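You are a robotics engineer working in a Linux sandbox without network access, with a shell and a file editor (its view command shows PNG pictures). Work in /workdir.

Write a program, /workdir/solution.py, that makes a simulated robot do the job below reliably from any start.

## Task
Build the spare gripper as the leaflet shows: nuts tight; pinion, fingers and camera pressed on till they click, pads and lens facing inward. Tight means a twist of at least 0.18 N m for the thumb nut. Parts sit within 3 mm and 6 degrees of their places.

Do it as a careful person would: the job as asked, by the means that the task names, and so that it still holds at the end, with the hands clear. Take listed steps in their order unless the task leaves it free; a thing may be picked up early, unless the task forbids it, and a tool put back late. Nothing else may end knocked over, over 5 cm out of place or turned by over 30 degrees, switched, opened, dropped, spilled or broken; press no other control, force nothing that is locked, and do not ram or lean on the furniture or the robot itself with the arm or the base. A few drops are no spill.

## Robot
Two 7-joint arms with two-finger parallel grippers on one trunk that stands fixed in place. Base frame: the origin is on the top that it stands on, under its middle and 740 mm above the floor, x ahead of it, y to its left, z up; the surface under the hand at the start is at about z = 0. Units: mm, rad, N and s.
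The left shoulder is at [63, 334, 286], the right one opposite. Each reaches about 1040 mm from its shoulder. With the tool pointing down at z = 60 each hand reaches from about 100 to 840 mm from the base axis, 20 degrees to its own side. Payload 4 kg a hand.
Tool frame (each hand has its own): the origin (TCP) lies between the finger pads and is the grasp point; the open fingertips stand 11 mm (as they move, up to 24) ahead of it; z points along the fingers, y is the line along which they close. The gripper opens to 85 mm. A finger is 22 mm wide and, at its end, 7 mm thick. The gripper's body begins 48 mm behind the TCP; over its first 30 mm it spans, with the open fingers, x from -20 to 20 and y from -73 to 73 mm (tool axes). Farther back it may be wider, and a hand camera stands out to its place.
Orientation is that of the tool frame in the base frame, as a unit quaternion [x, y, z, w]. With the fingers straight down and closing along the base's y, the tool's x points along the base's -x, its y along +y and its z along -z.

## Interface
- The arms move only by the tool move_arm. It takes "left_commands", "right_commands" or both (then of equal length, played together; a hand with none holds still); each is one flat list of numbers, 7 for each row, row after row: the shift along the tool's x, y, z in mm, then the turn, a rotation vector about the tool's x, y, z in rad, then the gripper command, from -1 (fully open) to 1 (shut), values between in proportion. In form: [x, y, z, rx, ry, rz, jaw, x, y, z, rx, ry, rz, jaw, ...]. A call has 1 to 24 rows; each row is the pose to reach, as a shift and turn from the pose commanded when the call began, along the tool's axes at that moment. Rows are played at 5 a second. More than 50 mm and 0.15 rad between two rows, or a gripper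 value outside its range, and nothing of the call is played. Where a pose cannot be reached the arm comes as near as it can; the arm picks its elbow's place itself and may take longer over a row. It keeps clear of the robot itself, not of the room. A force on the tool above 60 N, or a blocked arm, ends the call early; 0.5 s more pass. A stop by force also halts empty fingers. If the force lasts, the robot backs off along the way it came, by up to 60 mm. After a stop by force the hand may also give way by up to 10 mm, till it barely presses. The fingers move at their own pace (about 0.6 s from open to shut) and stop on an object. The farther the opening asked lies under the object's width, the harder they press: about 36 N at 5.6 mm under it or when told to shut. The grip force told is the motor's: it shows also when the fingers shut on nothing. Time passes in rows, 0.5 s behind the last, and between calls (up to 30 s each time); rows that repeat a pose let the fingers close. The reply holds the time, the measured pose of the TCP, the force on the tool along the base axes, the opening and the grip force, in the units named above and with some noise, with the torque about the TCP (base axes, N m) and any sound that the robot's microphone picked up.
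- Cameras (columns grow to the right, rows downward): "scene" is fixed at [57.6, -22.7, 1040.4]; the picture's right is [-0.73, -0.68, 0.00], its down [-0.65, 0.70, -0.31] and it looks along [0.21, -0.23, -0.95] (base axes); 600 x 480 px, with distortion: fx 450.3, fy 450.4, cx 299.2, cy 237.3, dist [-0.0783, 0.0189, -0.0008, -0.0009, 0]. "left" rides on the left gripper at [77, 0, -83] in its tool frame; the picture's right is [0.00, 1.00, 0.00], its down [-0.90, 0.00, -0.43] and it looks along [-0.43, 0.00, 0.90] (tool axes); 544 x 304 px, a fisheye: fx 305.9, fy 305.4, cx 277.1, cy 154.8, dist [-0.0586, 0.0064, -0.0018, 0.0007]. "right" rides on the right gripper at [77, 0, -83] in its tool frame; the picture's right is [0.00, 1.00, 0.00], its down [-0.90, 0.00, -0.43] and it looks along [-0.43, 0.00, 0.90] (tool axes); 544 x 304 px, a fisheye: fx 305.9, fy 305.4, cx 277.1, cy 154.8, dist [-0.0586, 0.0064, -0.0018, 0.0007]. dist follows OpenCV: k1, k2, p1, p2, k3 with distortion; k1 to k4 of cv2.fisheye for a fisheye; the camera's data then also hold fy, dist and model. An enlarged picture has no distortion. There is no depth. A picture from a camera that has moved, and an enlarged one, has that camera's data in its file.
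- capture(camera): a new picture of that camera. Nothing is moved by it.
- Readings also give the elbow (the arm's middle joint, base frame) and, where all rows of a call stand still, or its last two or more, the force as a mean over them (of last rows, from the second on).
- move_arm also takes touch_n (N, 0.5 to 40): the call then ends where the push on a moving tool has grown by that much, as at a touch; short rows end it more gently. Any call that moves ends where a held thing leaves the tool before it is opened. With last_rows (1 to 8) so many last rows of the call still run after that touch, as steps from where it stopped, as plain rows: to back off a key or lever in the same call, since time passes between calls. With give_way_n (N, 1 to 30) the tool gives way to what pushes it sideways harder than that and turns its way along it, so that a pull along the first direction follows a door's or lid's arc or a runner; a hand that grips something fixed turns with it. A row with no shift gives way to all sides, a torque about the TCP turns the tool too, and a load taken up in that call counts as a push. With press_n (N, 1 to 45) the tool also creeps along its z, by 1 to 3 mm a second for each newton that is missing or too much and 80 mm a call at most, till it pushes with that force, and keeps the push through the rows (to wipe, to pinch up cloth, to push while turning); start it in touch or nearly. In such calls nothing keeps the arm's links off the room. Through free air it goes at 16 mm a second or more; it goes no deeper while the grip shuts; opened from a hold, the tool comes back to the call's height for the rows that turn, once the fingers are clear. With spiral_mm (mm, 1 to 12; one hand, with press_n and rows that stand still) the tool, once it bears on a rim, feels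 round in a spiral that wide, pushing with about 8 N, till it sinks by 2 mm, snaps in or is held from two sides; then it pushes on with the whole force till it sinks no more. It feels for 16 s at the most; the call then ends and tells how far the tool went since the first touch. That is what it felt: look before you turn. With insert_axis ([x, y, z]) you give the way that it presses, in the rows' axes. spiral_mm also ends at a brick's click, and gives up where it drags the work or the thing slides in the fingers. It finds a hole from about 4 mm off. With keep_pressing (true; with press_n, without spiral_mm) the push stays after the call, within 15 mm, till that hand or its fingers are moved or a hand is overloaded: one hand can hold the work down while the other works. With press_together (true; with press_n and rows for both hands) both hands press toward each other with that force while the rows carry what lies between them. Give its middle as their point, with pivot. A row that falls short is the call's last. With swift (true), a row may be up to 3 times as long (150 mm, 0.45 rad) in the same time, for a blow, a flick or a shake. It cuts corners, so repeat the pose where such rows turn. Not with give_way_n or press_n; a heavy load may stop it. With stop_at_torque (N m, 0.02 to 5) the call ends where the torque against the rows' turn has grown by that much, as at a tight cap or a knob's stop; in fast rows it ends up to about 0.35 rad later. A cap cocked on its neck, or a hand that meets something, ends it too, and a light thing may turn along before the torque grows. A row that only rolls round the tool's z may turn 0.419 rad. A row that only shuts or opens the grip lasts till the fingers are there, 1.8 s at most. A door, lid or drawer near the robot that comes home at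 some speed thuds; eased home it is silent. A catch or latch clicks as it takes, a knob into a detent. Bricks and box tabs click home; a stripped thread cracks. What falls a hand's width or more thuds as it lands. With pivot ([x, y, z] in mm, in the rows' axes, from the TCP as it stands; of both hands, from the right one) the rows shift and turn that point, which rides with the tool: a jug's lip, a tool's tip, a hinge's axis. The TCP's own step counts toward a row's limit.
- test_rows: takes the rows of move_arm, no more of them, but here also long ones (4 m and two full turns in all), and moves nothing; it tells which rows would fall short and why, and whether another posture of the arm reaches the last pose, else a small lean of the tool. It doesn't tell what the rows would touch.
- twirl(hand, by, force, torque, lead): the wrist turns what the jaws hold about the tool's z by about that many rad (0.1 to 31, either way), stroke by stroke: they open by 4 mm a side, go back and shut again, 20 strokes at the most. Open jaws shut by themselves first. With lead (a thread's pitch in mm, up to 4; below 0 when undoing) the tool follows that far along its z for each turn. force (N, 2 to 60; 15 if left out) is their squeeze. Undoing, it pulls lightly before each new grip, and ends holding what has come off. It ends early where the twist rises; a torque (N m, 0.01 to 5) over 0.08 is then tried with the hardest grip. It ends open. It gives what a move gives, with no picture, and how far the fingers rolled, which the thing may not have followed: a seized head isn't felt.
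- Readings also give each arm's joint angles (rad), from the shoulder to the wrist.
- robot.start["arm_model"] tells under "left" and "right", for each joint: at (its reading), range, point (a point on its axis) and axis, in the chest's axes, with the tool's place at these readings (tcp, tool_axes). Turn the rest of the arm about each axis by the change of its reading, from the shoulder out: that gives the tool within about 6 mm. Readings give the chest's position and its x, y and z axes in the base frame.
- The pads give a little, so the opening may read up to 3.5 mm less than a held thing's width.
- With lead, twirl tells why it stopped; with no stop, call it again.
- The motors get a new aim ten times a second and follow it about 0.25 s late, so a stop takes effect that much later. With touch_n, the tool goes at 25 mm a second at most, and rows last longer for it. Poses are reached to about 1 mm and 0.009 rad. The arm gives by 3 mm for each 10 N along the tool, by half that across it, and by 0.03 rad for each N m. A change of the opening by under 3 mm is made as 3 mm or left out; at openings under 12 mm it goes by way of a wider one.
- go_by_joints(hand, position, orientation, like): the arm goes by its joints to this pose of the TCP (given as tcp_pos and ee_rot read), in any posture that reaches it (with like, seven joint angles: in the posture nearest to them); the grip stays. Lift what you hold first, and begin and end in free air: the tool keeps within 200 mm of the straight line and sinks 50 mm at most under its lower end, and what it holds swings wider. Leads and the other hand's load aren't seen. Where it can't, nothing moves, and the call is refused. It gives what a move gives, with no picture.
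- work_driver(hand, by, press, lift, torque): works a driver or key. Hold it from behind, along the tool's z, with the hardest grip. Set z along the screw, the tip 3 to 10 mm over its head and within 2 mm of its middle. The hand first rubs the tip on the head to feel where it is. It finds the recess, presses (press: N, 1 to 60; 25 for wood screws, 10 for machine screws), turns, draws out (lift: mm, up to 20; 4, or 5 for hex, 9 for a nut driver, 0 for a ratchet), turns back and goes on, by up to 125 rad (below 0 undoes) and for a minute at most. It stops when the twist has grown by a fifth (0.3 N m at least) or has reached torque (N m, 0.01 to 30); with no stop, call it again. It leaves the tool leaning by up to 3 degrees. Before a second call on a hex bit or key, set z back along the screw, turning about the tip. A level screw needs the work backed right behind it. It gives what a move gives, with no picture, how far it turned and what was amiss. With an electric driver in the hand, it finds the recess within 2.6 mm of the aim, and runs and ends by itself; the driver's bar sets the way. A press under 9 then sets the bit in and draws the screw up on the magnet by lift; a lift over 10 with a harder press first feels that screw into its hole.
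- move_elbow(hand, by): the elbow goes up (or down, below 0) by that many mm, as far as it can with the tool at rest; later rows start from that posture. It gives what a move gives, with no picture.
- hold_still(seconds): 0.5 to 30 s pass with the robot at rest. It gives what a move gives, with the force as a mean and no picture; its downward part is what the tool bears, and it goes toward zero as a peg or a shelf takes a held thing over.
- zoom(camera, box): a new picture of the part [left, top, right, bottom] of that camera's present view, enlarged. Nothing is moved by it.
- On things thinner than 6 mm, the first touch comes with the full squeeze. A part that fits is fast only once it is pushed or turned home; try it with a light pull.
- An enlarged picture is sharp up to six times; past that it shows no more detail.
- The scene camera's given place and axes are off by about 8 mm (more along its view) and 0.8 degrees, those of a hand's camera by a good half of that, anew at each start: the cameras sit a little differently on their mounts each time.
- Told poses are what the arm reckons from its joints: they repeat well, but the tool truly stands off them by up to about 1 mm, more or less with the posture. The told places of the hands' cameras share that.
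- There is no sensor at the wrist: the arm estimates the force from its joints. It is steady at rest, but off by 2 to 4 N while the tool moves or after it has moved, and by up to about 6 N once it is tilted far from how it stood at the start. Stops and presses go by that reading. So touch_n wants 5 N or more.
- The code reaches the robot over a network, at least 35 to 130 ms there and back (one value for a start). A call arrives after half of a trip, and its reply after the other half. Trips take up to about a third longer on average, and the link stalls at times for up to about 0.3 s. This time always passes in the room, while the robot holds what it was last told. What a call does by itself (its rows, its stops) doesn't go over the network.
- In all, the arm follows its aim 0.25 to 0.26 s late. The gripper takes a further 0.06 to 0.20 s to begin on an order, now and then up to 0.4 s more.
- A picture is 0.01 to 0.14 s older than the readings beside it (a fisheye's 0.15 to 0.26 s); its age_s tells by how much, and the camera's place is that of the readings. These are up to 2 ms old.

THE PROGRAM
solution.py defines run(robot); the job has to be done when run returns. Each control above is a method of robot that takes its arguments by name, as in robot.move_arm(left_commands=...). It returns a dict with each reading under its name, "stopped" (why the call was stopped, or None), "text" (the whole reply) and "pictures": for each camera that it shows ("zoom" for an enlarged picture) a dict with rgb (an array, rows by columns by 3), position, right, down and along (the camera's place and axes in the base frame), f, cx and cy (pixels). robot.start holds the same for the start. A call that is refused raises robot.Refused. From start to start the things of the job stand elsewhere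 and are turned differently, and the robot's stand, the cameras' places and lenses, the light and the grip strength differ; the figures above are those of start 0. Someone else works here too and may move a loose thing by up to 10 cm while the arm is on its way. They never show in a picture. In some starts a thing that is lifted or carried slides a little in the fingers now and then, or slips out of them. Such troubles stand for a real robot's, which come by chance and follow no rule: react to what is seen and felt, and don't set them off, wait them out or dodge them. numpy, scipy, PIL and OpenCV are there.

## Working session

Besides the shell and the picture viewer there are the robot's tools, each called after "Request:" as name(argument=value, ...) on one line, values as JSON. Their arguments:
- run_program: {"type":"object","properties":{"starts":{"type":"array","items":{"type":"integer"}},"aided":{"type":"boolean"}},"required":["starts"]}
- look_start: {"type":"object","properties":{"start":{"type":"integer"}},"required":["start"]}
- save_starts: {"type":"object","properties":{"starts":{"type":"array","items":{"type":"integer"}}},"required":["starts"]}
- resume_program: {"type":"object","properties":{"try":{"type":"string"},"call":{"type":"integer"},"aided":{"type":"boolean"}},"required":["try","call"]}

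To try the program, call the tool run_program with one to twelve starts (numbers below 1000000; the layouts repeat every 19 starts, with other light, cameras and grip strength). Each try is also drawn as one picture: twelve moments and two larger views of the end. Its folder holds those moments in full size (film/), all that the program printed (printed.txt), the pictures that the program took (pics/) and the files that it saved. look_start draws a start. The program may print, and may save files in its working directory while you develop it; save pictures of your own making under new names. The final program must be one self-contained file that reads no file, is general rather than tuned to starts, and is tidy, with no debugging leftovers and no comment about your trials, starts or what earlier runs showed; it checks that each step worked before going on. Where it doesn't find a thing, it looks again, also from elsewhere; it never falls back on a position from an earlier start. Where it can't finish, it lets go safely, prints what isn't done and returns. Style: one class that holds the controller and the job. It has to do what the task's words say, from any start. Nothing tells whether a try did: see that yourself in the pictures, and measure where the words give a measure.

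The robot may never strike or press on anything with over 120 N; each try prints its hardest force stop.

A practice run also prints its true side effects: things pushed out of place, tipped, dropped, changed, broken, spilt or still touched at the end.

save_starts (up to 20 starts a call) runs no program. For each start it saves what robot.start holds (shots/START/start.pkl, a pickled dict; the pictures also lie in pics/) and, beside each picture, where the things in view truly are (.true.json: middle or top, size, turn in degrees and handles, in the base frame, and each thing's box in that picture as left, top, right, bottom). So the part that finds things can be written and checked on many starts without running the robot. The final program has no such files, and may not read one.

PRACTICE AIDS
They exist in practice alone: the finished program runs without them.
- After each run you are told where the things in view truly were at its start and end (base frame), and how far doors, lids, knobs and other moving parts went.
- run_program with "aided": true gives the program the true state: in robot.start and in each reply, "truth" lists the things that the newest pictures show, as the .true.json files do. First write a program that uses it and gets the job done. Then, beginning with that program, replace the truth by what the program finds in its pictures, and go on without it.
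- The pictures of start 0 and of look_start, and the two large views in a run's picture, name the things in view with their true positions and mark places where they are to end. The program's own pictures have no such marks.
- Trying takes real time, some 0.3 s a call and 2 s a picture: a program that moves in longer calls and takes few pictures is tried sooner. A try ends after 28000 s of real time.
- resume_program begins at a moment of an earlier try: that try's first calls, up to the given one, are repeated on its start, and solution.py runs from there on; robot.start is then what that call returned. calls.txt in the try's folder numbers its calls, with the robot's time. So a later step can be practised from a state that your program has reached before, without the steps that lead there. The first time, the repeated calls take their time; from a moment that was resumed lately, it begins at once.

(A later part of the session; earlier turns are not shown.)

```bash
cd /workdir; ls; ls dev; cat dev/x2.py; cat dev/x1.py; cat dev/devrun.py; cat dev/build.py
```

```text
dev
pics
runs
shots
solution.py
src
start0
base0.py
build.py
ctx.sh
devrun.py
e1.py
e2.py
e3.py
e4.py
e5.py
ed.py
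h.py
lg.sh
m_dims.py
m_finger.py
m_gather.py
m_housing.py
m_housing2.py
m_pads.py
m_pads2.py
m_parts.py
mc.py
mont.py
poses.pkl
s_carry.py
s_drop.py
s_fing.py
src_020
src_022
src_027
src_029
src_030
src_031
src_033
src_034
t1.py
t2.py
t3.py
t4.py
t5.py
t6.py
t_bench.py
t_blob.py
t_carry.py
t_chk.py
t_grip.py
t_leaf.py
t_loc.py
t_plan.py
t_rec.py
t_route.py
t_twin.py
tools.py
x1.py
x2.py
x3.py
x4.py
x5.py
def true_of(b, part):
    b.call('capture', camera=b.hand)
    c = apply(part.T, part.form.middle)
    ts = [t for t in b.now['truth'] if NAMES.get(t['name']) == part.kind.name]
    return min(ts, key=lambda t: np.linalg.norm(t['centre'] - c)) if ts else None
def drag(b, kind, tilt, force):
    part = b.locate(kind); t0 = true_of(b, part); part.tries += 1
    mid = apply(part.T, part.form.beads).mean(0)
    reach, _ = cast(part.form, apply(inverse(part.T), mid + 200 * Z), (-Z @ part.T[:3, :3])[None])
    top = mid + (200 - reach[0]) * Z if np.isfinite(reach[0]) else None
    if top is None: log('no top'); return
    for move in b.shoves(part):
        move = unit(move) * 30
        for yaw, hand in itertools.product(range(0, 360, 45), HANDS):
            R = turn(Z, yaw) @ OVER @ turn(Y, tilt); pads = apply(R, hand_shape(0).beads); low = pads[pads[:, 2] < pads[:, 2].min() + .5].mean(0)
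            T = shift(*top - low + 3 * Z) @ R
            way = b.hand_room(shift(*move) @ T, 0, b.things(part)) > 1 and b.access(hand, T, 0, 0, b.things(part))
            if way: break
        if way: break
    b.hover(way, 0); b.lower(shift(z=-3) @ way.T, 5)
    b.press(force, 0.8)
    a = b.aim[b.hand]
    b.play(b.line(shift(*move) @ a, 3), press_n=force, insert_axis=(-a[2, :3]).tolist())
    b.glide([shift(z=20) @ b.tool(), way.hover]); b.set_jaws(OPEN)
    part.T = shift(*move) @ part.T; t1 = true_of(b, part)
    builtins.print('DRAG', kind.name, tilt, force, 'z0 %.0f' % t0['centre'][2], 'asked', move.round(), 'went', t1 and (np.array(t1['centre']) - t0['centre']).round(), t0['tilt'], t1 and t1['tilt'])
def main(robot):
    b = Dev(robot); b.attempt('getting ready', b.get_ready)
    for kind, tilt, force in ((PINION, 0, 6), (PINION, 45, 6), (PINION, 30, 12), (NUT, 0, 6), (NUT, 45, 6), (NUT, 30, 12), (FINGER, 0, 6), (FINGER, 45, 6), (CAMERA, 30, 6), (MOTOR, 30, 6)):
        try: drag(b, kind, tilt, force)
        except RuntimeError as e: builtins.print(kind.name, e); b.back_off()
    b.withdraw()
def main(robot): Dev(robot).build()

import time, pickle, os, traceback
np.set_printoptions(precision=2, suppress=True, linewidth=220)
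_log = open('log.txt', 'w')
def log(*a):
    _log.write(' '.join(('%.2f' % x) if isinstance(x, float) else str(x) for x in a) + '\n'); _log.flush()
NAMES = {'servo motor':'motor','brass pinion':'pinion','toothed rack':'rack','slotted cover':'cover','thumb nut':'nut','gripper finger':'finger','camera bracket':'bracket','wrist camera':'camera'}
def tw(T): 
    s = twist_of(T); return np.r_[s[:3], np.degrees(s[3:])]
def slim(view): return {k: v for k, v in vars(view).items() if k not in ('image', 'blinds', 'mask')}
def draw(view, items, name, blinds=()):
    pickle.dump(dict(slim(view), fit=items[0][1] if items else None), open(name + '.v', 'wb'))
    im = (255 * (view.rgb / 255.) ** .7).astype('uint8')
    for form, T in items:
        m = outline(form, T, view, blinds, spacing=4)
        if not len(m.points): continue
        f = find_edges(view, m, T, 4); miss, tr = match(f, np.zeros(len(m.points)), 2.0)
        for p, t in zip(f.pixels, tr):
            q = np.round(p).astype(int); im[q[1], q[0]:q[0] + 2] = (0, 255, 0) if t > .35 else (255, 0, 0)
    cv2.imwrite(name + '.jpg', im[..., ::-1])
SKIP = ('time:', 'left_', 'right_', 'chest ', 'left joints allow', 'right joints allow')
import builtins, sys
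B = None
def print(*a, **k):
    if B is None: return builtins.print(*a, **k)
    text = ' '.join(map(str, a)); log('TROUBLE', text); builtins.print('#%d' % B.n, text)
    if sys.exc_info()[0] not in (None, RuntimeError): log(traceback.format_exc()); builtins.print('NOT A RUNTIME ERROR')
    if ': ' in text: B.save('trouble%d' % B.n)
class Dev(GripperBuilder):
    n = 0; pic = 0; quiet = False; last = None
    def H(self, P): return apply(inverse(self.housing.T), P) if self.housing else P
    def vs_truth(self, kind, T):
        ts = [t for t in self.now.get('truth') or [] if NAMES.get(t['name']) == kind.name]; c = apply(T, kind.form.middle)
        if not ts: return ''
        t = min(ts, key=lambda t: np.linalg.norm(t['centre'] - c)); return 'TRUE %s tilt %s' % ((t['centre'] - c).round(1), t['tilt'])
    def call(self, control, **a):
        self.n += 1
        try: r = super().call(control, **a)
        except RuntimeError as e: log('  #%d' % self.n, e); raise
        h = a.get('hand', self.hand)
        if r.get('truth') and self.housing:
            for t in r['truth']:
                if t['name'] == 'gripper housing': self.true_housing = t
        extra = ' | '.join(l for l in r['text'].split('\n') if l.strip() and not l.startswith(SKIP))
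        opts = {k: v for k, v in a.items() if not k.endswith('commands') and k not in ('hand', 'position', 'orientation', 'like', 'camera', 'box', 'insert_axis', 'pivot')}
        if control not in ('zoom', 'capture'):
            Tl = self.tool(h)
            log('  #%d' % self.n, self.now['time'], control[:5], h[0], opts or '', self.H(Tl[:3, 3]), 'lean %.0f' % lean(Tl), 'F', self.now[h + '_force'], 'M', self.now[h + '_wrist_torque'], 'w', self.now[h + '_width'], 'g', self.now[h + '_gripper_force'], np.round(self.joints(h), 2) if control in ('go_by_joints',) else '', extra.replace('the force on the tool changed by as much as was asked; the commanded pose now lies on the row\'s line, as far along as the tool got', 'TOUCH')[:400])
        if control == 'go_by_joints':
            Q = np.array([a['like'], self.joints(h)]); d = np.linalg.norm(np.subtract(*ball_centres(self.arms[h], Q)), axis=1).max()
            if d > 20: log('DEV %.0f' % d, np.round(a['like'], 2), elbow_turn(self.arms[h], Q), 'room %.0f %.0f' % tuple(self.room(h, Q, self.things())))
        if r.get('stopped') and 'as much as was asked' not in r['stopped'] and 'stop_at_torque' not in a: log('STOPPED', self.n, control, r['stopped'][:150])
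        return r
    def allblinds(self, thing): return self.blinds(thing) + ([(self.load.part.form, self.tool() @ inverse(self.load.grip))] if self.load else [])
    def refine(self, thing, T0, views, slack, schedule):
        fit = super().refine(thing, T0, views, slack, schedule)
        nm = thing.kind.name if hasattr(thing, 'kind') else 'housing'; self.last = views
        if not self.quiet or nm == 'housing':
            self.pic += 1; log('fit', self.pic, nm, 'share', fit.share, 'len %.0f' % fit.length, 'change', tw(inverse(T0) @ fit.T))
            for i, v in enumerate(views): draw(v, [(thing.kind.look if hasattr(thing, 'kind') else thing.form, fit.T)], 'f%03d_%d_%s' % (self.pic, i, nm), self.allblinds(thing))
        return fit
    def identify(self, kinds, views, near, spread, without=()):
        t = time.process_time(); F = super().identify(kinds, views, near, spread, without); self.pic += 1
        log('ident', self.pic, self.H(near).round(), [k.name for k in kinds], *['%s %.2f/%.0f' % (f.kind.name, f.share, merit(f)) for f in F[:3]], self.vs_truth(F[0].kind, F[0].T) if F else '', 'cpu', time.process_time() - t)
        for i, v in enumerate(views): draw(v, [(f.kind.look, f.T) for f in F[:1]], 'f%03d_%d_ident' % (self.pic, i), self.blinds(*without))
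        return F
    def spot_parts(self, view):
        self.pic += 1; n = self.pic; r = super().spot_parts(view); draw(view, [(p.kind.look, p.T) for p in self.parts], 'f%03d_wide' % n)
        log('survey', n, len(self.parts), 'parts'); return r
    def locate(self, kind):
        p = super().locate(kind); log('LOCATED', p.kind.name, self.H(apply(p.T, p.form.middle)), 'tilt %.0f' % angle(p.T[:3, 2], Z), self.vs_truth(p.kind, p.T)); return p
    def calibrate(self, hand):
        global B; B = self
        super().calibrate(hand); log('calib', tw(inverse(CAMERA_PLACE) @ self.mount[hand]))
    def route(self, hand, goal):
        self.goal_q = goal; t = time.process_time(); r = super().route(hand, goal)
        if time.process_time() - t > 3: log('route', len(r), 'cpu', time.process_time() - t)
        return r
    def swing(self, hand, goal, T=None):
        try: super().swing(hand, goal, T)
        except RuntimeError: log('SWING', hand, self.joints(hand).tolist(), goal.round(3).tolist(), self.joints(OTHER[hand]).tolist()); raise
    def plan(self, part, target):
        t = time.process_time(); p = super().plan(part, target)
        if not p: self.save('noplan%d' % self.n); return p
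        log('plan', p.cost, p.take.hand, 'leans', lean(p.take.T), lean(p.put.T), 'w', p.grip.width, 'gc', p.grip.cost, 'hov %.0f' % gap(p.take.T, p.take.hover)[0], 'to', self.H(p.target[:3, 3]), 'cpu', time.process_time() - t); return p
    def plan_strokes(self, *a):
        t = time.process_time(); r = super().plan_strokes(*a); log('strokes', r[0].hand, lean(r[0].T), r[1], 'cpu', time.process_time() - t); return r
    def check(self, part, step):
        self.quiet = True
        try: off = super().check(part, step)
        finally: self.quiet = False
        self.pic += 1; V = self.last; log('CHECK', self.pic, step.name, off, 'tilt %.1f' % angle(part.T[:3, 2], Z), 'share', fit_pose(part.kind.look, part.T, V, [.1] * 6, (.5,), self.blinds(part)).share, 'clicked', self.clicked, self.vs_truth(part.kind, part.T))
        for i, v in enumerate(V): draw(v, [(part.kind.look, part.T)], 'f%03d_%d_check' % (self.pic, i), self.blinds(part))
        return off
    def withdraw(self):
        if self.now.get('truth') and self.housing and not getattr(self, 'told', 0):
            self.told = 1; nominal = {}; out = []
            th = getattr(self, 'true_housing', None); Hs = self.site.copy()
            if th: Hs[:2, 3] = (np.array(th['centre']) - Hs[:3, :3] @ HOUSING.middle)[:2]
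            for st in STEPS:
                nominal[st.name] = (nominal[st.on] if st.on else Hs) @ st.seat
                c = apply(nominal[st.name], st.kind.form.middle)
                ts = [t for t in self.now['truth'] if NAMES.get(t['name']) == st.kind.name]
                if ts:
                    t = min(ts, key=lambda t: np.linalg.norm(t['centre'] - c)); out.append('%s %s/%s' % (st.name.replace('first ', '1').replace('second ', '2'), ((t['centre'] - c) @ Hs[:3, :3]).round(1), t['tilt']))
            log('FINAL', *out)
        super().withdraw()
    def lower(self, goal, entry):
        self.goal = goal; super().lower(goal, entry); self.left()
    def press(self, *a, **k): super().press(*a, **k); self.left()
    def left(b): log('left', b.H(b.tool()[:3, 3]) - b.H(b.goal[:3, 3]))
    def shoot(self, *a):
        self.last_view = super().shoot(*a); return self.last_view
    def measure_load(self):
        g = self.load.grip; ok = super().measure_load(); view = self.last_view; self.pic += 1; part = self.load.part
        T = view.tool @ inverse(self.load.grip); c = shift(z=tip(view.width) - 8)
        log('load', self.pic, ok, 'share', fit_pose(part.kind.look, T, [view], [.02] * 6, (.2,)).share, tw(inverse(c) @ inverse(self.load.grip) @ g @ c), self.vs_truth(part.kind, T))
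        draw(view, [(part.kind.look, T)], 'f%03d_load_%s' % (self.pic, part.kind.name))
        return ok
    def attempt(self, name, action, *a):
        log('=====', name, self.now['time']); ok = super().attempt(name, action, *a)
        if ok: self.save(name.replace(' ', '_'))
        return ok
    def save(self, name):
        d = {k: v for k, v in vars(self).items() if k not in ('robot', 'now', 'last', 'last_view')}
        d['now'] = {k: v for k, v in self.now.items() if k not in ('pictures', 'truth')}
        pickle.dump(d, open(name + '.pkl', 'wb')); log('SAVED', name, 'call', self.n)
def restore(robot, path):
    global B
    b = Dev.__new__(Dev); B = b if robot else None; vars(b).update(pickle.load(open(path, 'rb'))); b.robot = robot
    for p in b.parts: p.kind = KINDS[p.kind.name]; p.form = p.kind.form
    for t in b.fixed:
        if np.array_equal(t.form.corners, RAILS.corners): t.form = RAILS
    return b

def run(robot):
    t0 = time.time()
    try: main(robot)
    except Exception: log(traceback.format_exc()); print(traceback.format_exc()[-600:])
    log('real', time.time() - t0, time.process_time())
import sys,glob
s=''.join(open(f).read().rstrip('\n')+('\n\n' if 'e_job' in f or 'ef_' in f  else '\n\n\n') for f in sorted(glob.glob('/workdir/src/*.py')))
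for f in sys.argv[1:]: s+='\n'+open('/workdir/dev/'+f).read()
open('/workdir/solution.py','w').write(s.rstrip('\n')+'\n'); compile(s,'solution.py','exec')
```

```bash
cd /workdir; cat src/f_work.py
```

```text
    # ------------------------------------------------------------ measuring

    def sight_housing(self, views):
        """Takes the housing, with all that is fitted to it, to be where these pictures show it."""
        fit = self.refine(self.housing, self.site, views, [1, 1, 0.7, 0.1, 0.1, 0.3], (3, 2, 1, 0.7, 0.5))
        change = (fit.T if fit.share > 0.5 and gap(fit.T, self.site)[0] < 4 else self.site) @ inverse(self.housing.T)
        for thing in [self.housing, *self.placed.values()]:
            thing.T = change @ thing.T

    def measure_load(self):
        """Measures how the part lies between the jaws; tells whether it was made out there."""
        kind, grip = self.load.part.kind, self.load.grip
        points = np.r_[apply(inverse(grip), kind.form.corners), box(-15, 15, 0, 0, 10, 40)]
        view = self.shoot(apply(self.tool(), points), 20)
        fit = fit_grip(kind, view, grip, 0.3)
        if fit.share < 0.8:
            slid = find_grip(kind, view, grip)
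            fit = slid if slid.share > fit.share + 0.12 and merit(slid) > merit(fit) + 5 else fit
        if fit.share > 0.5:
            self.load.grip = fit.grip
        return fit.share > 0.5

    def seat_of(self, step):
        return (self.placed[step.on] if step.on else self.housing).T @ step.seat

    def sight_base(self, step):
        """Measures the fitted part that a step builds on, if the camera sees enough of it."""
        base = self.placed[step.on]
        view = self.shoot(apply(base.T, crown(base.form, 12)), 25)
        tilt = 1.5 if base.kind is BRACKET else 0.02
        fit = self.refine(base, base.T, [view], [1, 1, 0.02, tilt, tilt, 0.5], (2, 1, 0.5, 0.3))
        if fit.share > 0.55:
            base.T = fit.T

    # ------------------------------------------------------------ taking and putting

    def grasp(self, part, plan):
        """Closes the jaws on a part, after a last look at it; gives the pose over it."""
        way, name = plan.take, part.kind.name
        self.hover(way, plan.grip.width + TAKE_SPREAD)
        self.glide([way.near] * 2)
        view = self.shoot(apply(part.T, part.form.corners), 20)
        fit = self.refine(part, part.T, [view], [1, 1, 0.15, 0.3, 0.3, 1], (3, 1.5, 0.8, 0.5, 0.3))
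        in_view = fit.length > 30
        if in_view and fit.share < 0.5:
            self.failed.pop()
            self.forget(part)
            raise RuntimeError(f"the {name} is not where it was")
        part.T = (fit.T if in_view else part.T) @ way.same
        goal = part.T @ plan.grip.T
        near, over = goal @ inverse(way.T) @ np.array([way.near, way.over])
        if not (self.glide(near) and self.glide([over, goal], 5, touch_n=10)):
            raise RuntimeError(f"the hand met something on its way down to the {name}")
        off = twist_of(inverse(goal) @ self.tool())[:3]
        self.set_jaws(0)
        if not -4 < self.width() - plan.grip.width < 2:
            raise RuntimeError(f"the jaws did not close on the {name} as planned")
        self.load = Record(part=part, grip=plan.grip.T @ shift(off[0], 0, off[2]), width=self.width())
        return over

    def take(self, part, plan):
        """Grips a part and lifts it."""
        over = self.grasp(part, plan)
        if not (self.glide(over, 5, touch_n=18) and self.glide(plan.take.hover, 12) and self.holding()):
            raise RuntimeError(f"the {part.kind.name} did not come up with the hand")
        if not self.measure_load():
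            raise RuntimeError(f"the {part.kind.name} lies askew in the jaws")
        self.failed.pop()

    def slide(self, part, distance):
        """Moves a fitted part along the racks' guides."""
        plan = self.transfer(part, part.T, part.T, TAKE_WEIGHT, {})
        if not plan:
            raise RuntimeError(f"no way to move the {part.kind.name}")
        self.grasp(part, plan)
        self.glide(shift(*distance * part.T[:3, 0]) @ self.aim[self.hand], 0.5, touch_n=15)
        self.let_go()

    def holding(self):
        return self.load is not None and abs(self.width() - self.load.width) < 2.5

    def let_go(self):
        """Opens the jaws and goes back up the way that the hand came down."""
        self.load.part.T = self.tool() @ inverse(self.load.grip)
        width, self.load = self.width(), None
        self.set_jaws(width + 1 + SPREAD)
        self.glide([shift(*LIFT * upward(self.tool())) @ self.aim[self.hand], self.way.hover])
        self.failed.pop()

    def line_up(self, target):
        """The tool's pose that sets the part in the jaws on a target; None if it has slid too far for that."""
        if not self.measure_load():
            return None
        part = self.load.part
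        held = self.tool() @ inverse(self.load.grip)
        target = nearest_alike(part.kind, target, held)
        if len(part.kind.alike) > 4:
            target = target @ turn(Z, heading(inverse(target) @ held))
        goal = target @ self.load.grip
        things = self.things() + self.floors
        room = min(self.hand_room(goal, self.load.width + spread, things) for spread in (0, SPREAD))
        return goal if room > -1 and gap(goal, self.tool())[1] < 30 and self.reachable(self.line(goal, 25)) else None

    def height_over(self, goal):
        return self.tool()[2, 3] - goal[2, 3]

    def press(self, force, seconds, **options):
        """Pushes straight down."""
        self.play([self.aim[self.hand]] * round(5 * seconds), press_n=force,
                  insert_axis=(-self.aim[self.hand][2, :3]).tolist(), **options)

    def lower(self, goal, entry):
        """Lowers the tool with care to a little under a pose, or till it touches."""
        if not self.glide(shift(z=entry + 4) @ goal, 15):
            raise RuntimeError("the hand met something on its way down")
        self.glide(shift(z=-2.5) @ goal, 4, touch_n=6)

    def set_down(self, way, target):
        """Lowers the part in the jaws till it touches the bench, and leaves it there."""
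        self.hover(way)
        self.settle()
        goal = self.line_up(target)
        goal, entry = (way.T, 25) if goal is None else (goal, 8)
        self.lower(goal, entry)
        if self.height_over(goal) > entry or not self.holding():
            raise RuntimeError("the spot for setting down is not free")
        self.let_go()

    def insert(self, step, way):
        """Guides the part in the jaws into its seat, feeling for the opening if need be, and lets go."""
        self.hover(way)
        for _ in range(3):
            self.settle()
            self.sight_housing([self.shoot()])
            if step.on:
                self.sight_base(step)
            goal = self.line_up(shift(z=step.thread) @ self.seat_of(step))
            if goal is None:
                raise RuntimeError(f"the {step.kind.name} has slid too far in the jaws")
            self.lower(goal, step.entry)
            for height, options in ((2.5, {}), (step.caught, {"spiral_mm": 2.5})):
                if self.height_over(goal) > height and self.holding():
                    self.press(8, 1.6, **options)
            if not self.holding():
                raise RuntimeError(f"the {step.kind.name} slipped out of the jaws")
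            if self.height_over(goal) <= step.caught:
                return self.let_go()
            self.glide([shift(z=step.entry + 4) @ goal, way.hover], 10)
            self.swing(self.hand, self.joints(), way.hover)
        raise RuntimeError(f"the {step.kind.name} does not go in")

    def push(self, part, step):
        """Presses on a part with the shut fingertips, harder each time, till it clicks."""
        part.T = nearest_alike(part.kind, part.T, self.seat_of(step))
        top, things, found = apply(part.T, step.button or part.kind.top), self.things(), []
        top[2] += max(self.seat_of(step)[2, 3] - part.T[2, 3], 0)
        for pitch in (0, 10, 20, 30, 40):
            for hand, yaw, side in itertools.product(HANDS, range(0, 360, 30), (1, -1) if pitch else (0,)):
                T = shift(*top + 3 * Z) @ turn(Z, yaw) @ OVER @ turn(Y, side * pitch) @ shift(8 * side, 0, -tip(0))
                way = self.access(hand, T, 0, 0, things)
                if way:
                    found.append((pitch / 10 + (way.costs + self.effort(hand, way.q)).min(), way))
            if found and min(cost for cost, _ in found) < pitch / 10 + 2.5:
                break
        if not found:
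            raise RuntimeError(f"no way to press on the {part.kind.name}")
        way = min(found, key=lambda pair: pair[0])[1]
        self.hover(way, 0)
        self.lower(shift(z=-5) @ way.T, 5)
        for force in (14, 22, 32, 44) if step.button else (12,):
            self.press(force, 1.2)
            if self.clicked:
                break
        self.glide(way.hover)
        self.set_jaws(OPEN)
        self.failed.pop()

    # ------------------------------------------------------------ parts that lie too cramped to be gripped

    def shoves(self, part):
        """Level shifts for which a part has room, first those that bring it to the most open place."""
        things, found = self.things(part) + self.stand, []
        middle = apply(part.T, part.form.middle) * [1, 1, 0]
        least = apart(part.form, part.T, things + self.floors, 0) - 1
        for azimuth in range(0, 360, 15):
            for length in range(10, 81, 10):
                move = apply(turn(Z, heading(self.site) + azimuth), length * X)
                if apart(part.form, shift(*move) @ part.T, things + self.floors, 0) < least:
                    break
                rooms = np.min([clearance(thing.form, thing.T, middle + move + FUNNEL, 15) for thing in things], 0)
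                rim = inset(TABLE, *apply(inverse(self.site), middle + move)[:2])
                if length % 30 == 20:
                    worth = np.clip(rooms / 15, 0, 1).mean() + min(rim, 150) / 200 + 0.01 * self.chance.normal()
                    found.append((worth, move))
        return [move for _, move in sorted(found, key=lambda pair: -pair[0])]

    def way_behind(self, part, move):
        """A way down to where the shut fingertips can push a part by a level shift, leaning little; or None."""
        beads, ahead, hand_form = apply(part.T, part.form.beads), unit(move), hand_shape(0)
        middle, others, found = beads.mean(0), self.things(part), []
        lane = beads[np.abs((beads - middle) @ np.cross(Z, ahead)) < 12]
        rear, (bottom, top) = middle + ahead * (((lane - middle) @ ahead).min() - 4), np.sort(lane[:, 2])[[0, -1]]
        heights = [z for z in (2, MAT_TOP + 2) if bottom - 12 < z < top - 3] or [bottom + 2]
        for tilt in (0, 20, 38, 54):
            for side, yaw, height in itertools.product(range(0, 360 if tilt else 1, 45), range(0, 360, 45), heights):
                R = aligning(X, ahead) @ turn(apply(turn(Z, side), X), tilt) @ turn(Z, yaw) @ OVER
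                pads = apply(R, hand_form.beads)
                low = pads[pads[:, 2] < pads[:, 2].min() + top - height]
                spot = rear - low.mean(0) - ahead * ((low - low.mean(0)) @ ahead).max()
                T = shift(*spot[:2], height - low[:, 2].min()) @ R
                track = [shift(*share * move) @ T for share in np.linspace(1, 0, 6)]
                if all(apart(hand_form, P, self.floors, 1) > 0.3 and self.hand_room(P, 0, others) > 1 for P in track):
                    for hand in HANDS:
                        q = postures(self.arms[hand], track[0])
                        if len(q) and self.room(hand, q, others, whole=False).max() > 8:
                            found.append(self.access(hand, T, 0, 0, self.things(), slants=(0, 35, -35)))
            if any(found):
                return min(filter(None, found), key=lambda way: way.cost)
        return None

    def shove(self, part):
        """Pushes a part toward more open room with the shut fingertips; tells whether there was a way to."""
        for move in self.shoves(part):
            way = self.way_behind(part, move)
            if way:
                self.hover(way, 0)
                if not (self.glide(way.near) and self.glide([way.over, way.T], 5, touch_n=10)):
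                    raise RuntimeError(f"the hand met something beside the {part.kind.name}")
                self.glide(shift(*move) @ way.T, 3, touch_n=10)
                part.T = shift(*(self.tool() - way.T)[:2, 3]) @ part.T
                self.glide([way.T, way.over, way.hover], 15)
                self.set_jaws(OPEN)
                return True
        return False

    # ------------------------------------------------------------ nuts

    def plan_strokes(self, nut, seat):
        """The way down to a nut from which the hand can turn it farthest, and that turn to either side."""
        things, best = self.things(nut), Record(cost=np.inf)
        for pitch, side, hand in itertools.product((0, 12, 18, 24, 30, 36), (1, -1), HANDS):
            if pitch / 12 > best.cost or side < 0 == pitch:
                continue
            depth = 6.5 - 7 * np.sin(np.radians(pitch))
            grip = shift(z=9) @ OVER @ turn(Y, side * pitch) @ shift(z=depth - tip(25))
            poses = [seat @ turn(Z, yaw) @ grip for yaw in range(0, 360, 15)]
            rings = []
            for T in poses:
                q = postures(self.arms[hand], T)
                free = len(q) and self.hand_room(T, 25 + SPREAD, things) > 0.5
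                rings.append(q[self.room(hand, q, things, whole=False) > 15] if free else q[:0])
            for k, T in enumerate(poses):
                way = len(rings[k]) and self.access(hand, T, 25, SPREAD, things)
                if way:
                    start = way.q[way.costs.argmin()]
                    way.q, way.costs = way.q[[way.costs.argmin()]], np.array([way.cost])
                    sweep = 15 * min(chain(start, [rings[(k + s * n) % 24] for n in range(7)]) - 1 for s in (1, -1))
                    cost = pitch / 12 + 150 / max(sweep, 1e-3) + way.cost / 2 + 0.7 * (hand != self.hand)
                    if sweep >= 15 and cost < best.cost:
                        best = Record(cost=cost, way=way, sweep=min(sweep, 85))
        if best.cost == np.inf:
            raise RuntimeError("no room to turn the nut")
        return best.way, best.sweep

    def tighten(self, nut, step):
        """Runs a nut down its stud stroke by stroke, till it keeps standing against the hardest grip."""
        way, sweep = self.plan_strokes(nut, self.seat_of(step))
        before = self.housing.T
        self.hover(way, 25 + SPREAD)
        self.sight_housing([self.shoot()])
        middle = shift(z=0.8) @ self.housing.T @ inverse(before) @ way.T
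        axis = shift(*self.seat_of(step)[:3, 3])

        def arc(first, last):
            angles = np.linspace(first, last, 2 + int(abs(last - first) / 8))[1:]
            return [axis @ shift(z=a / 200) @ turn(Z, a) @ inverse(axis) @ middle for a in angles]

        if not (self.glide(shift(z=24) @ middle) and self.glide(middle, 5, touch_n=10)):
            raise RuntimeError("the hand met something on its way down to the nut")
        while not (self.reachable(arc(0, sweep)) and self.reachable(arc(0, -sweep))):
            sweep -= 15
            if sweep < 15:
                raise RuntimeError("the arm cannot turn the nut")
        at, turned, stood = 0.0, 0.0, 0
        while stood < 3:
            if turned > 360 * (step.thread + 6):
                raise RuntimeError("the nut turns without getting tight")
            self.play(arc(at, sweep))
            self.set_jaws(0)
            if abs(self.width() - 25.5) > 2.5:
                raise RuntimeError("the nut is not between the jaws")
            at, widths = sweep, []
            for end in (20 - sweep, 10 - sweep, -sweep):
                stopped = not self.play(arc(at, end), stop_at_torque=TIGHT_TORQUE) and self.now["stopped"]
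                at = heading(self.aim[self.hand] @ inverse(middle))
                widths.append(self.width())
                if stopped:
                    break
            stood = stood + 1 if stopped or np.ptp(widths) > 0.55 else max(stood - 1, 0)
            turned += sweep - at
            self.set_jaws(25 + SPREAD)
        self.play(arc(at, 0))
        self.glide(way.hover)
        self.failed.pop()

    # ------------------------------------------------------------ the job

    def place_of(self, step):
        """Where the leaflet wants a step's part to end."""
        return next((self.place_of(base) for base in STEPS if base.name == step.on), self.housing.T) @ step.seat

    def check(self, part, step):
        """Measures a part from two sides: how far its middle is off its place; None if neither seen nor heard there."""
        self.set_jaws(OPEN)
        views, points = [], apply(self.seat_of(step), crown(part.form, 20))
        for _ in range(2):
            self.go_look(points, 250, views, (part,))
            self.settle()
            views.append(self.shoot(np.r_[points, apply(self.housing.T, HOUSING.corners)]))
        self.sight_housing(views)
        place = self.place_of(step)
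        seat = nearest_alike(part.kind, self.seat_of(step), part.T)
        starts = [seat @ spin for spin in spins(part.kind)]
        starts += [seat @ shift(x) for x in (-4, 4) if part.kind.slides]
        fit = max((self.refine(part, shift(z=height) @ start, views, [2, 2, 3, 2, 2, 4], (3, 2, 1, 0.7, 0.5))
                   for height, start in itertools.product((0, 3, 6), starts)), key=merit)
        if any(merit(other) > 1.1 * max(merit(fit), 0) + 10 for other in self.flipped(part, fit.T, views)):
            return None
        T = nearest_alike(part.kind, fit.T, place)
        off = apply(inverse(place) @ T, part.form.middle) - part.form.middle
        if fit.share < 0.5 or np.hypot(off[0] * (not part.kind.slides), off[1]) > 3:
            return np.zeros(3) if self.clicked else None
        part.T = T
        return off * [1, 1, not self.clicked]

    def fit_part(self, step):
        """Takes a part of the step's kind to its seat."""
        for _ in range(5):
            part = self.locate(step.kind)
            part.tries += 1
            plan = self.plan(part, shift(z=step.thread) @ self.seat_of(step))
            if not plan and self.shove(part):
                continue
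            if not plan:
                for other in [*self.parts, part]:
                    if gap(other.T, part.T)[0] < 150 and not among(other, self.placed.values()):
                        self.forget(other)
                raise RuntimeError(f"no way to grip the {step.kind.name}")
            self.take(part, plan)
            if gap(plan.target, self.seat_of(step))[0] < 15:
                self.clicked = False
                self.insert(step, plan.put)
                return part
            part.regrips += 1
            self.set_down(plan.put, plan.target)
            part.tries -= 1.01
        raise RuntimeError(f"the {step.kind.name} cannot be gripped the right way")

    def do(self, step):
        """Carries out a step of the leaflet, or goes on with it if its part already stands on its seat."""
        off = self.check(self.begun, step) if self.begun else None
        if off is None:
            self.begun = None
            self.begun, off = self.fit_part(step), np.zeros(3)
        part = self.begun
        if step.thread:
            self.tighten(part, step)
        elif step.button and not self.clicked or off[2] > LOOSE:
            self.push(part, step)
        off = self.check(part, step)
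        for _ in range(3):
            if off is not None and part.kind.slides and abs(off[0]) > 2 and off[2] < LOOSE:
                self.slide(part, -off[0])
                off = self.check(part, step)
        if off is None or np.abs(off).max() > LOOSE or step.button and not self.clicked:
            self.misfits += 1
            if self.misfits % 2 == 0 and not (self.clicked or step.thread):
                self.begun = None
            raise RuntimeError(f"the {step.name} does not sit in its place")
        place = self.place_of(step)
        part.T = place @ shift(*off[:2]) @ turn(Z, heading(inverse(place) @ part.T))
        self.placed[step.name], self.begun, self.misfits = part, None, 0

    def back_off(self):
        """After a mishap: lifts the hand clear, and sets down what it still holds."""
        self.settle()
        self.aim[self.hand] = self.tool()
        if self.load and not self.holding():
            self.forget(self.load.part)
            self.load, self.lost_at = None, self.tool()[:3, 3] * [1, 1, 0]
        if not self.load:
            self.set_jaws(max(self.width() + SPREAD, 25))
        if self.way and self.height_over(self.way.hover) < -10:
            self.glide([shift(*LIFT * upward(self.tool())) @ self.tool(), self.way.hover], 10)
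        for _ in range(4):
            if self.room(self.hand, self.joints()[None], self.things(), self.load)[0] < MARGIN:
                self.glide(shift(*25 * upward(self.tool())) @ self.aim[self.hand], 10)
        if self.load:
            self.put_aside()

    def put_aside(self):
        """Sets the part in the jaws down on a free spot: so that it rests, or else as it hangs from the hand."""
        part, grip = self.load.part, Record(T=self.load.grip, width=self.load.width)
        hanging, spots = OVER @ inverse(grip.T), self.free_spots(part)
        hanging = shift(z=max(-apply(hanging, part.form.corners)[:, 2].min(), tip(grip.width) + 1)) @ hanging
        for rest in [shift(z=drop) @ rest for rest in rests(part.kind.name) for drop in (0, 2)] + [hanging]:
            found = [(way.total + self.effort(self.hand, way.q).min(), way, T) for T in self.places(part, spots, rest)
                     for way in self.ways(self.hand, part, grip, T, False, TAKE_WEIGHT)]
            if found:
                return self.set_down(*min(found, key=lambda choice: choice[0])[1:])
        raise RuntimeError(f"no place to set the {part.kind.name} down")

    def get_ready(self):
        """Measures both cameras, and finds the kit and its parts."""
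        if not self.rest:
            for hand in HANDS:
                self.calibrate(hand)
        if not self.parts:
            self.find_kit()
        self.lost_at = self.site[:3, 3]
        self.survey(KINDS.values(), self.lost_at)

    def withdraw(self):
        for hand in (self.hand, OTHER[self.hand]) if self.rest else ():
            self.park(hand)

    def attempt(self, name, action, *arguments):
        """Runs an action, anew after each mishap; tells whether it worked."""
        self.failed, self.shunned = [], []
        for _ in range(ATTEMPTS):
            try:
                if self.troubled:
                    self.back_off()
                self.troubled = True
                action(*arguments)
                self.troubled = False
                return True
            except (RuntimeError, ValueError) as trouble:
                print(f"{name}: {trouble}")
        return False

    def build(self):
        """Does the whole job, and takes the hands clear."""
        if self.attempt("getting ready", self.get_ready):
            all(self.attempt(step.name, self.do, step) for step in STEPS)
        self.attempt("clearing the hands", self.withdraw)
        left = [step.name for step in STEPS if step.name not in self.placed]
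        print("Not done: " + ", ".join(left) if left else "The gripper is built.")


def run(robot):
    GripperBuilder(robot).build()
```

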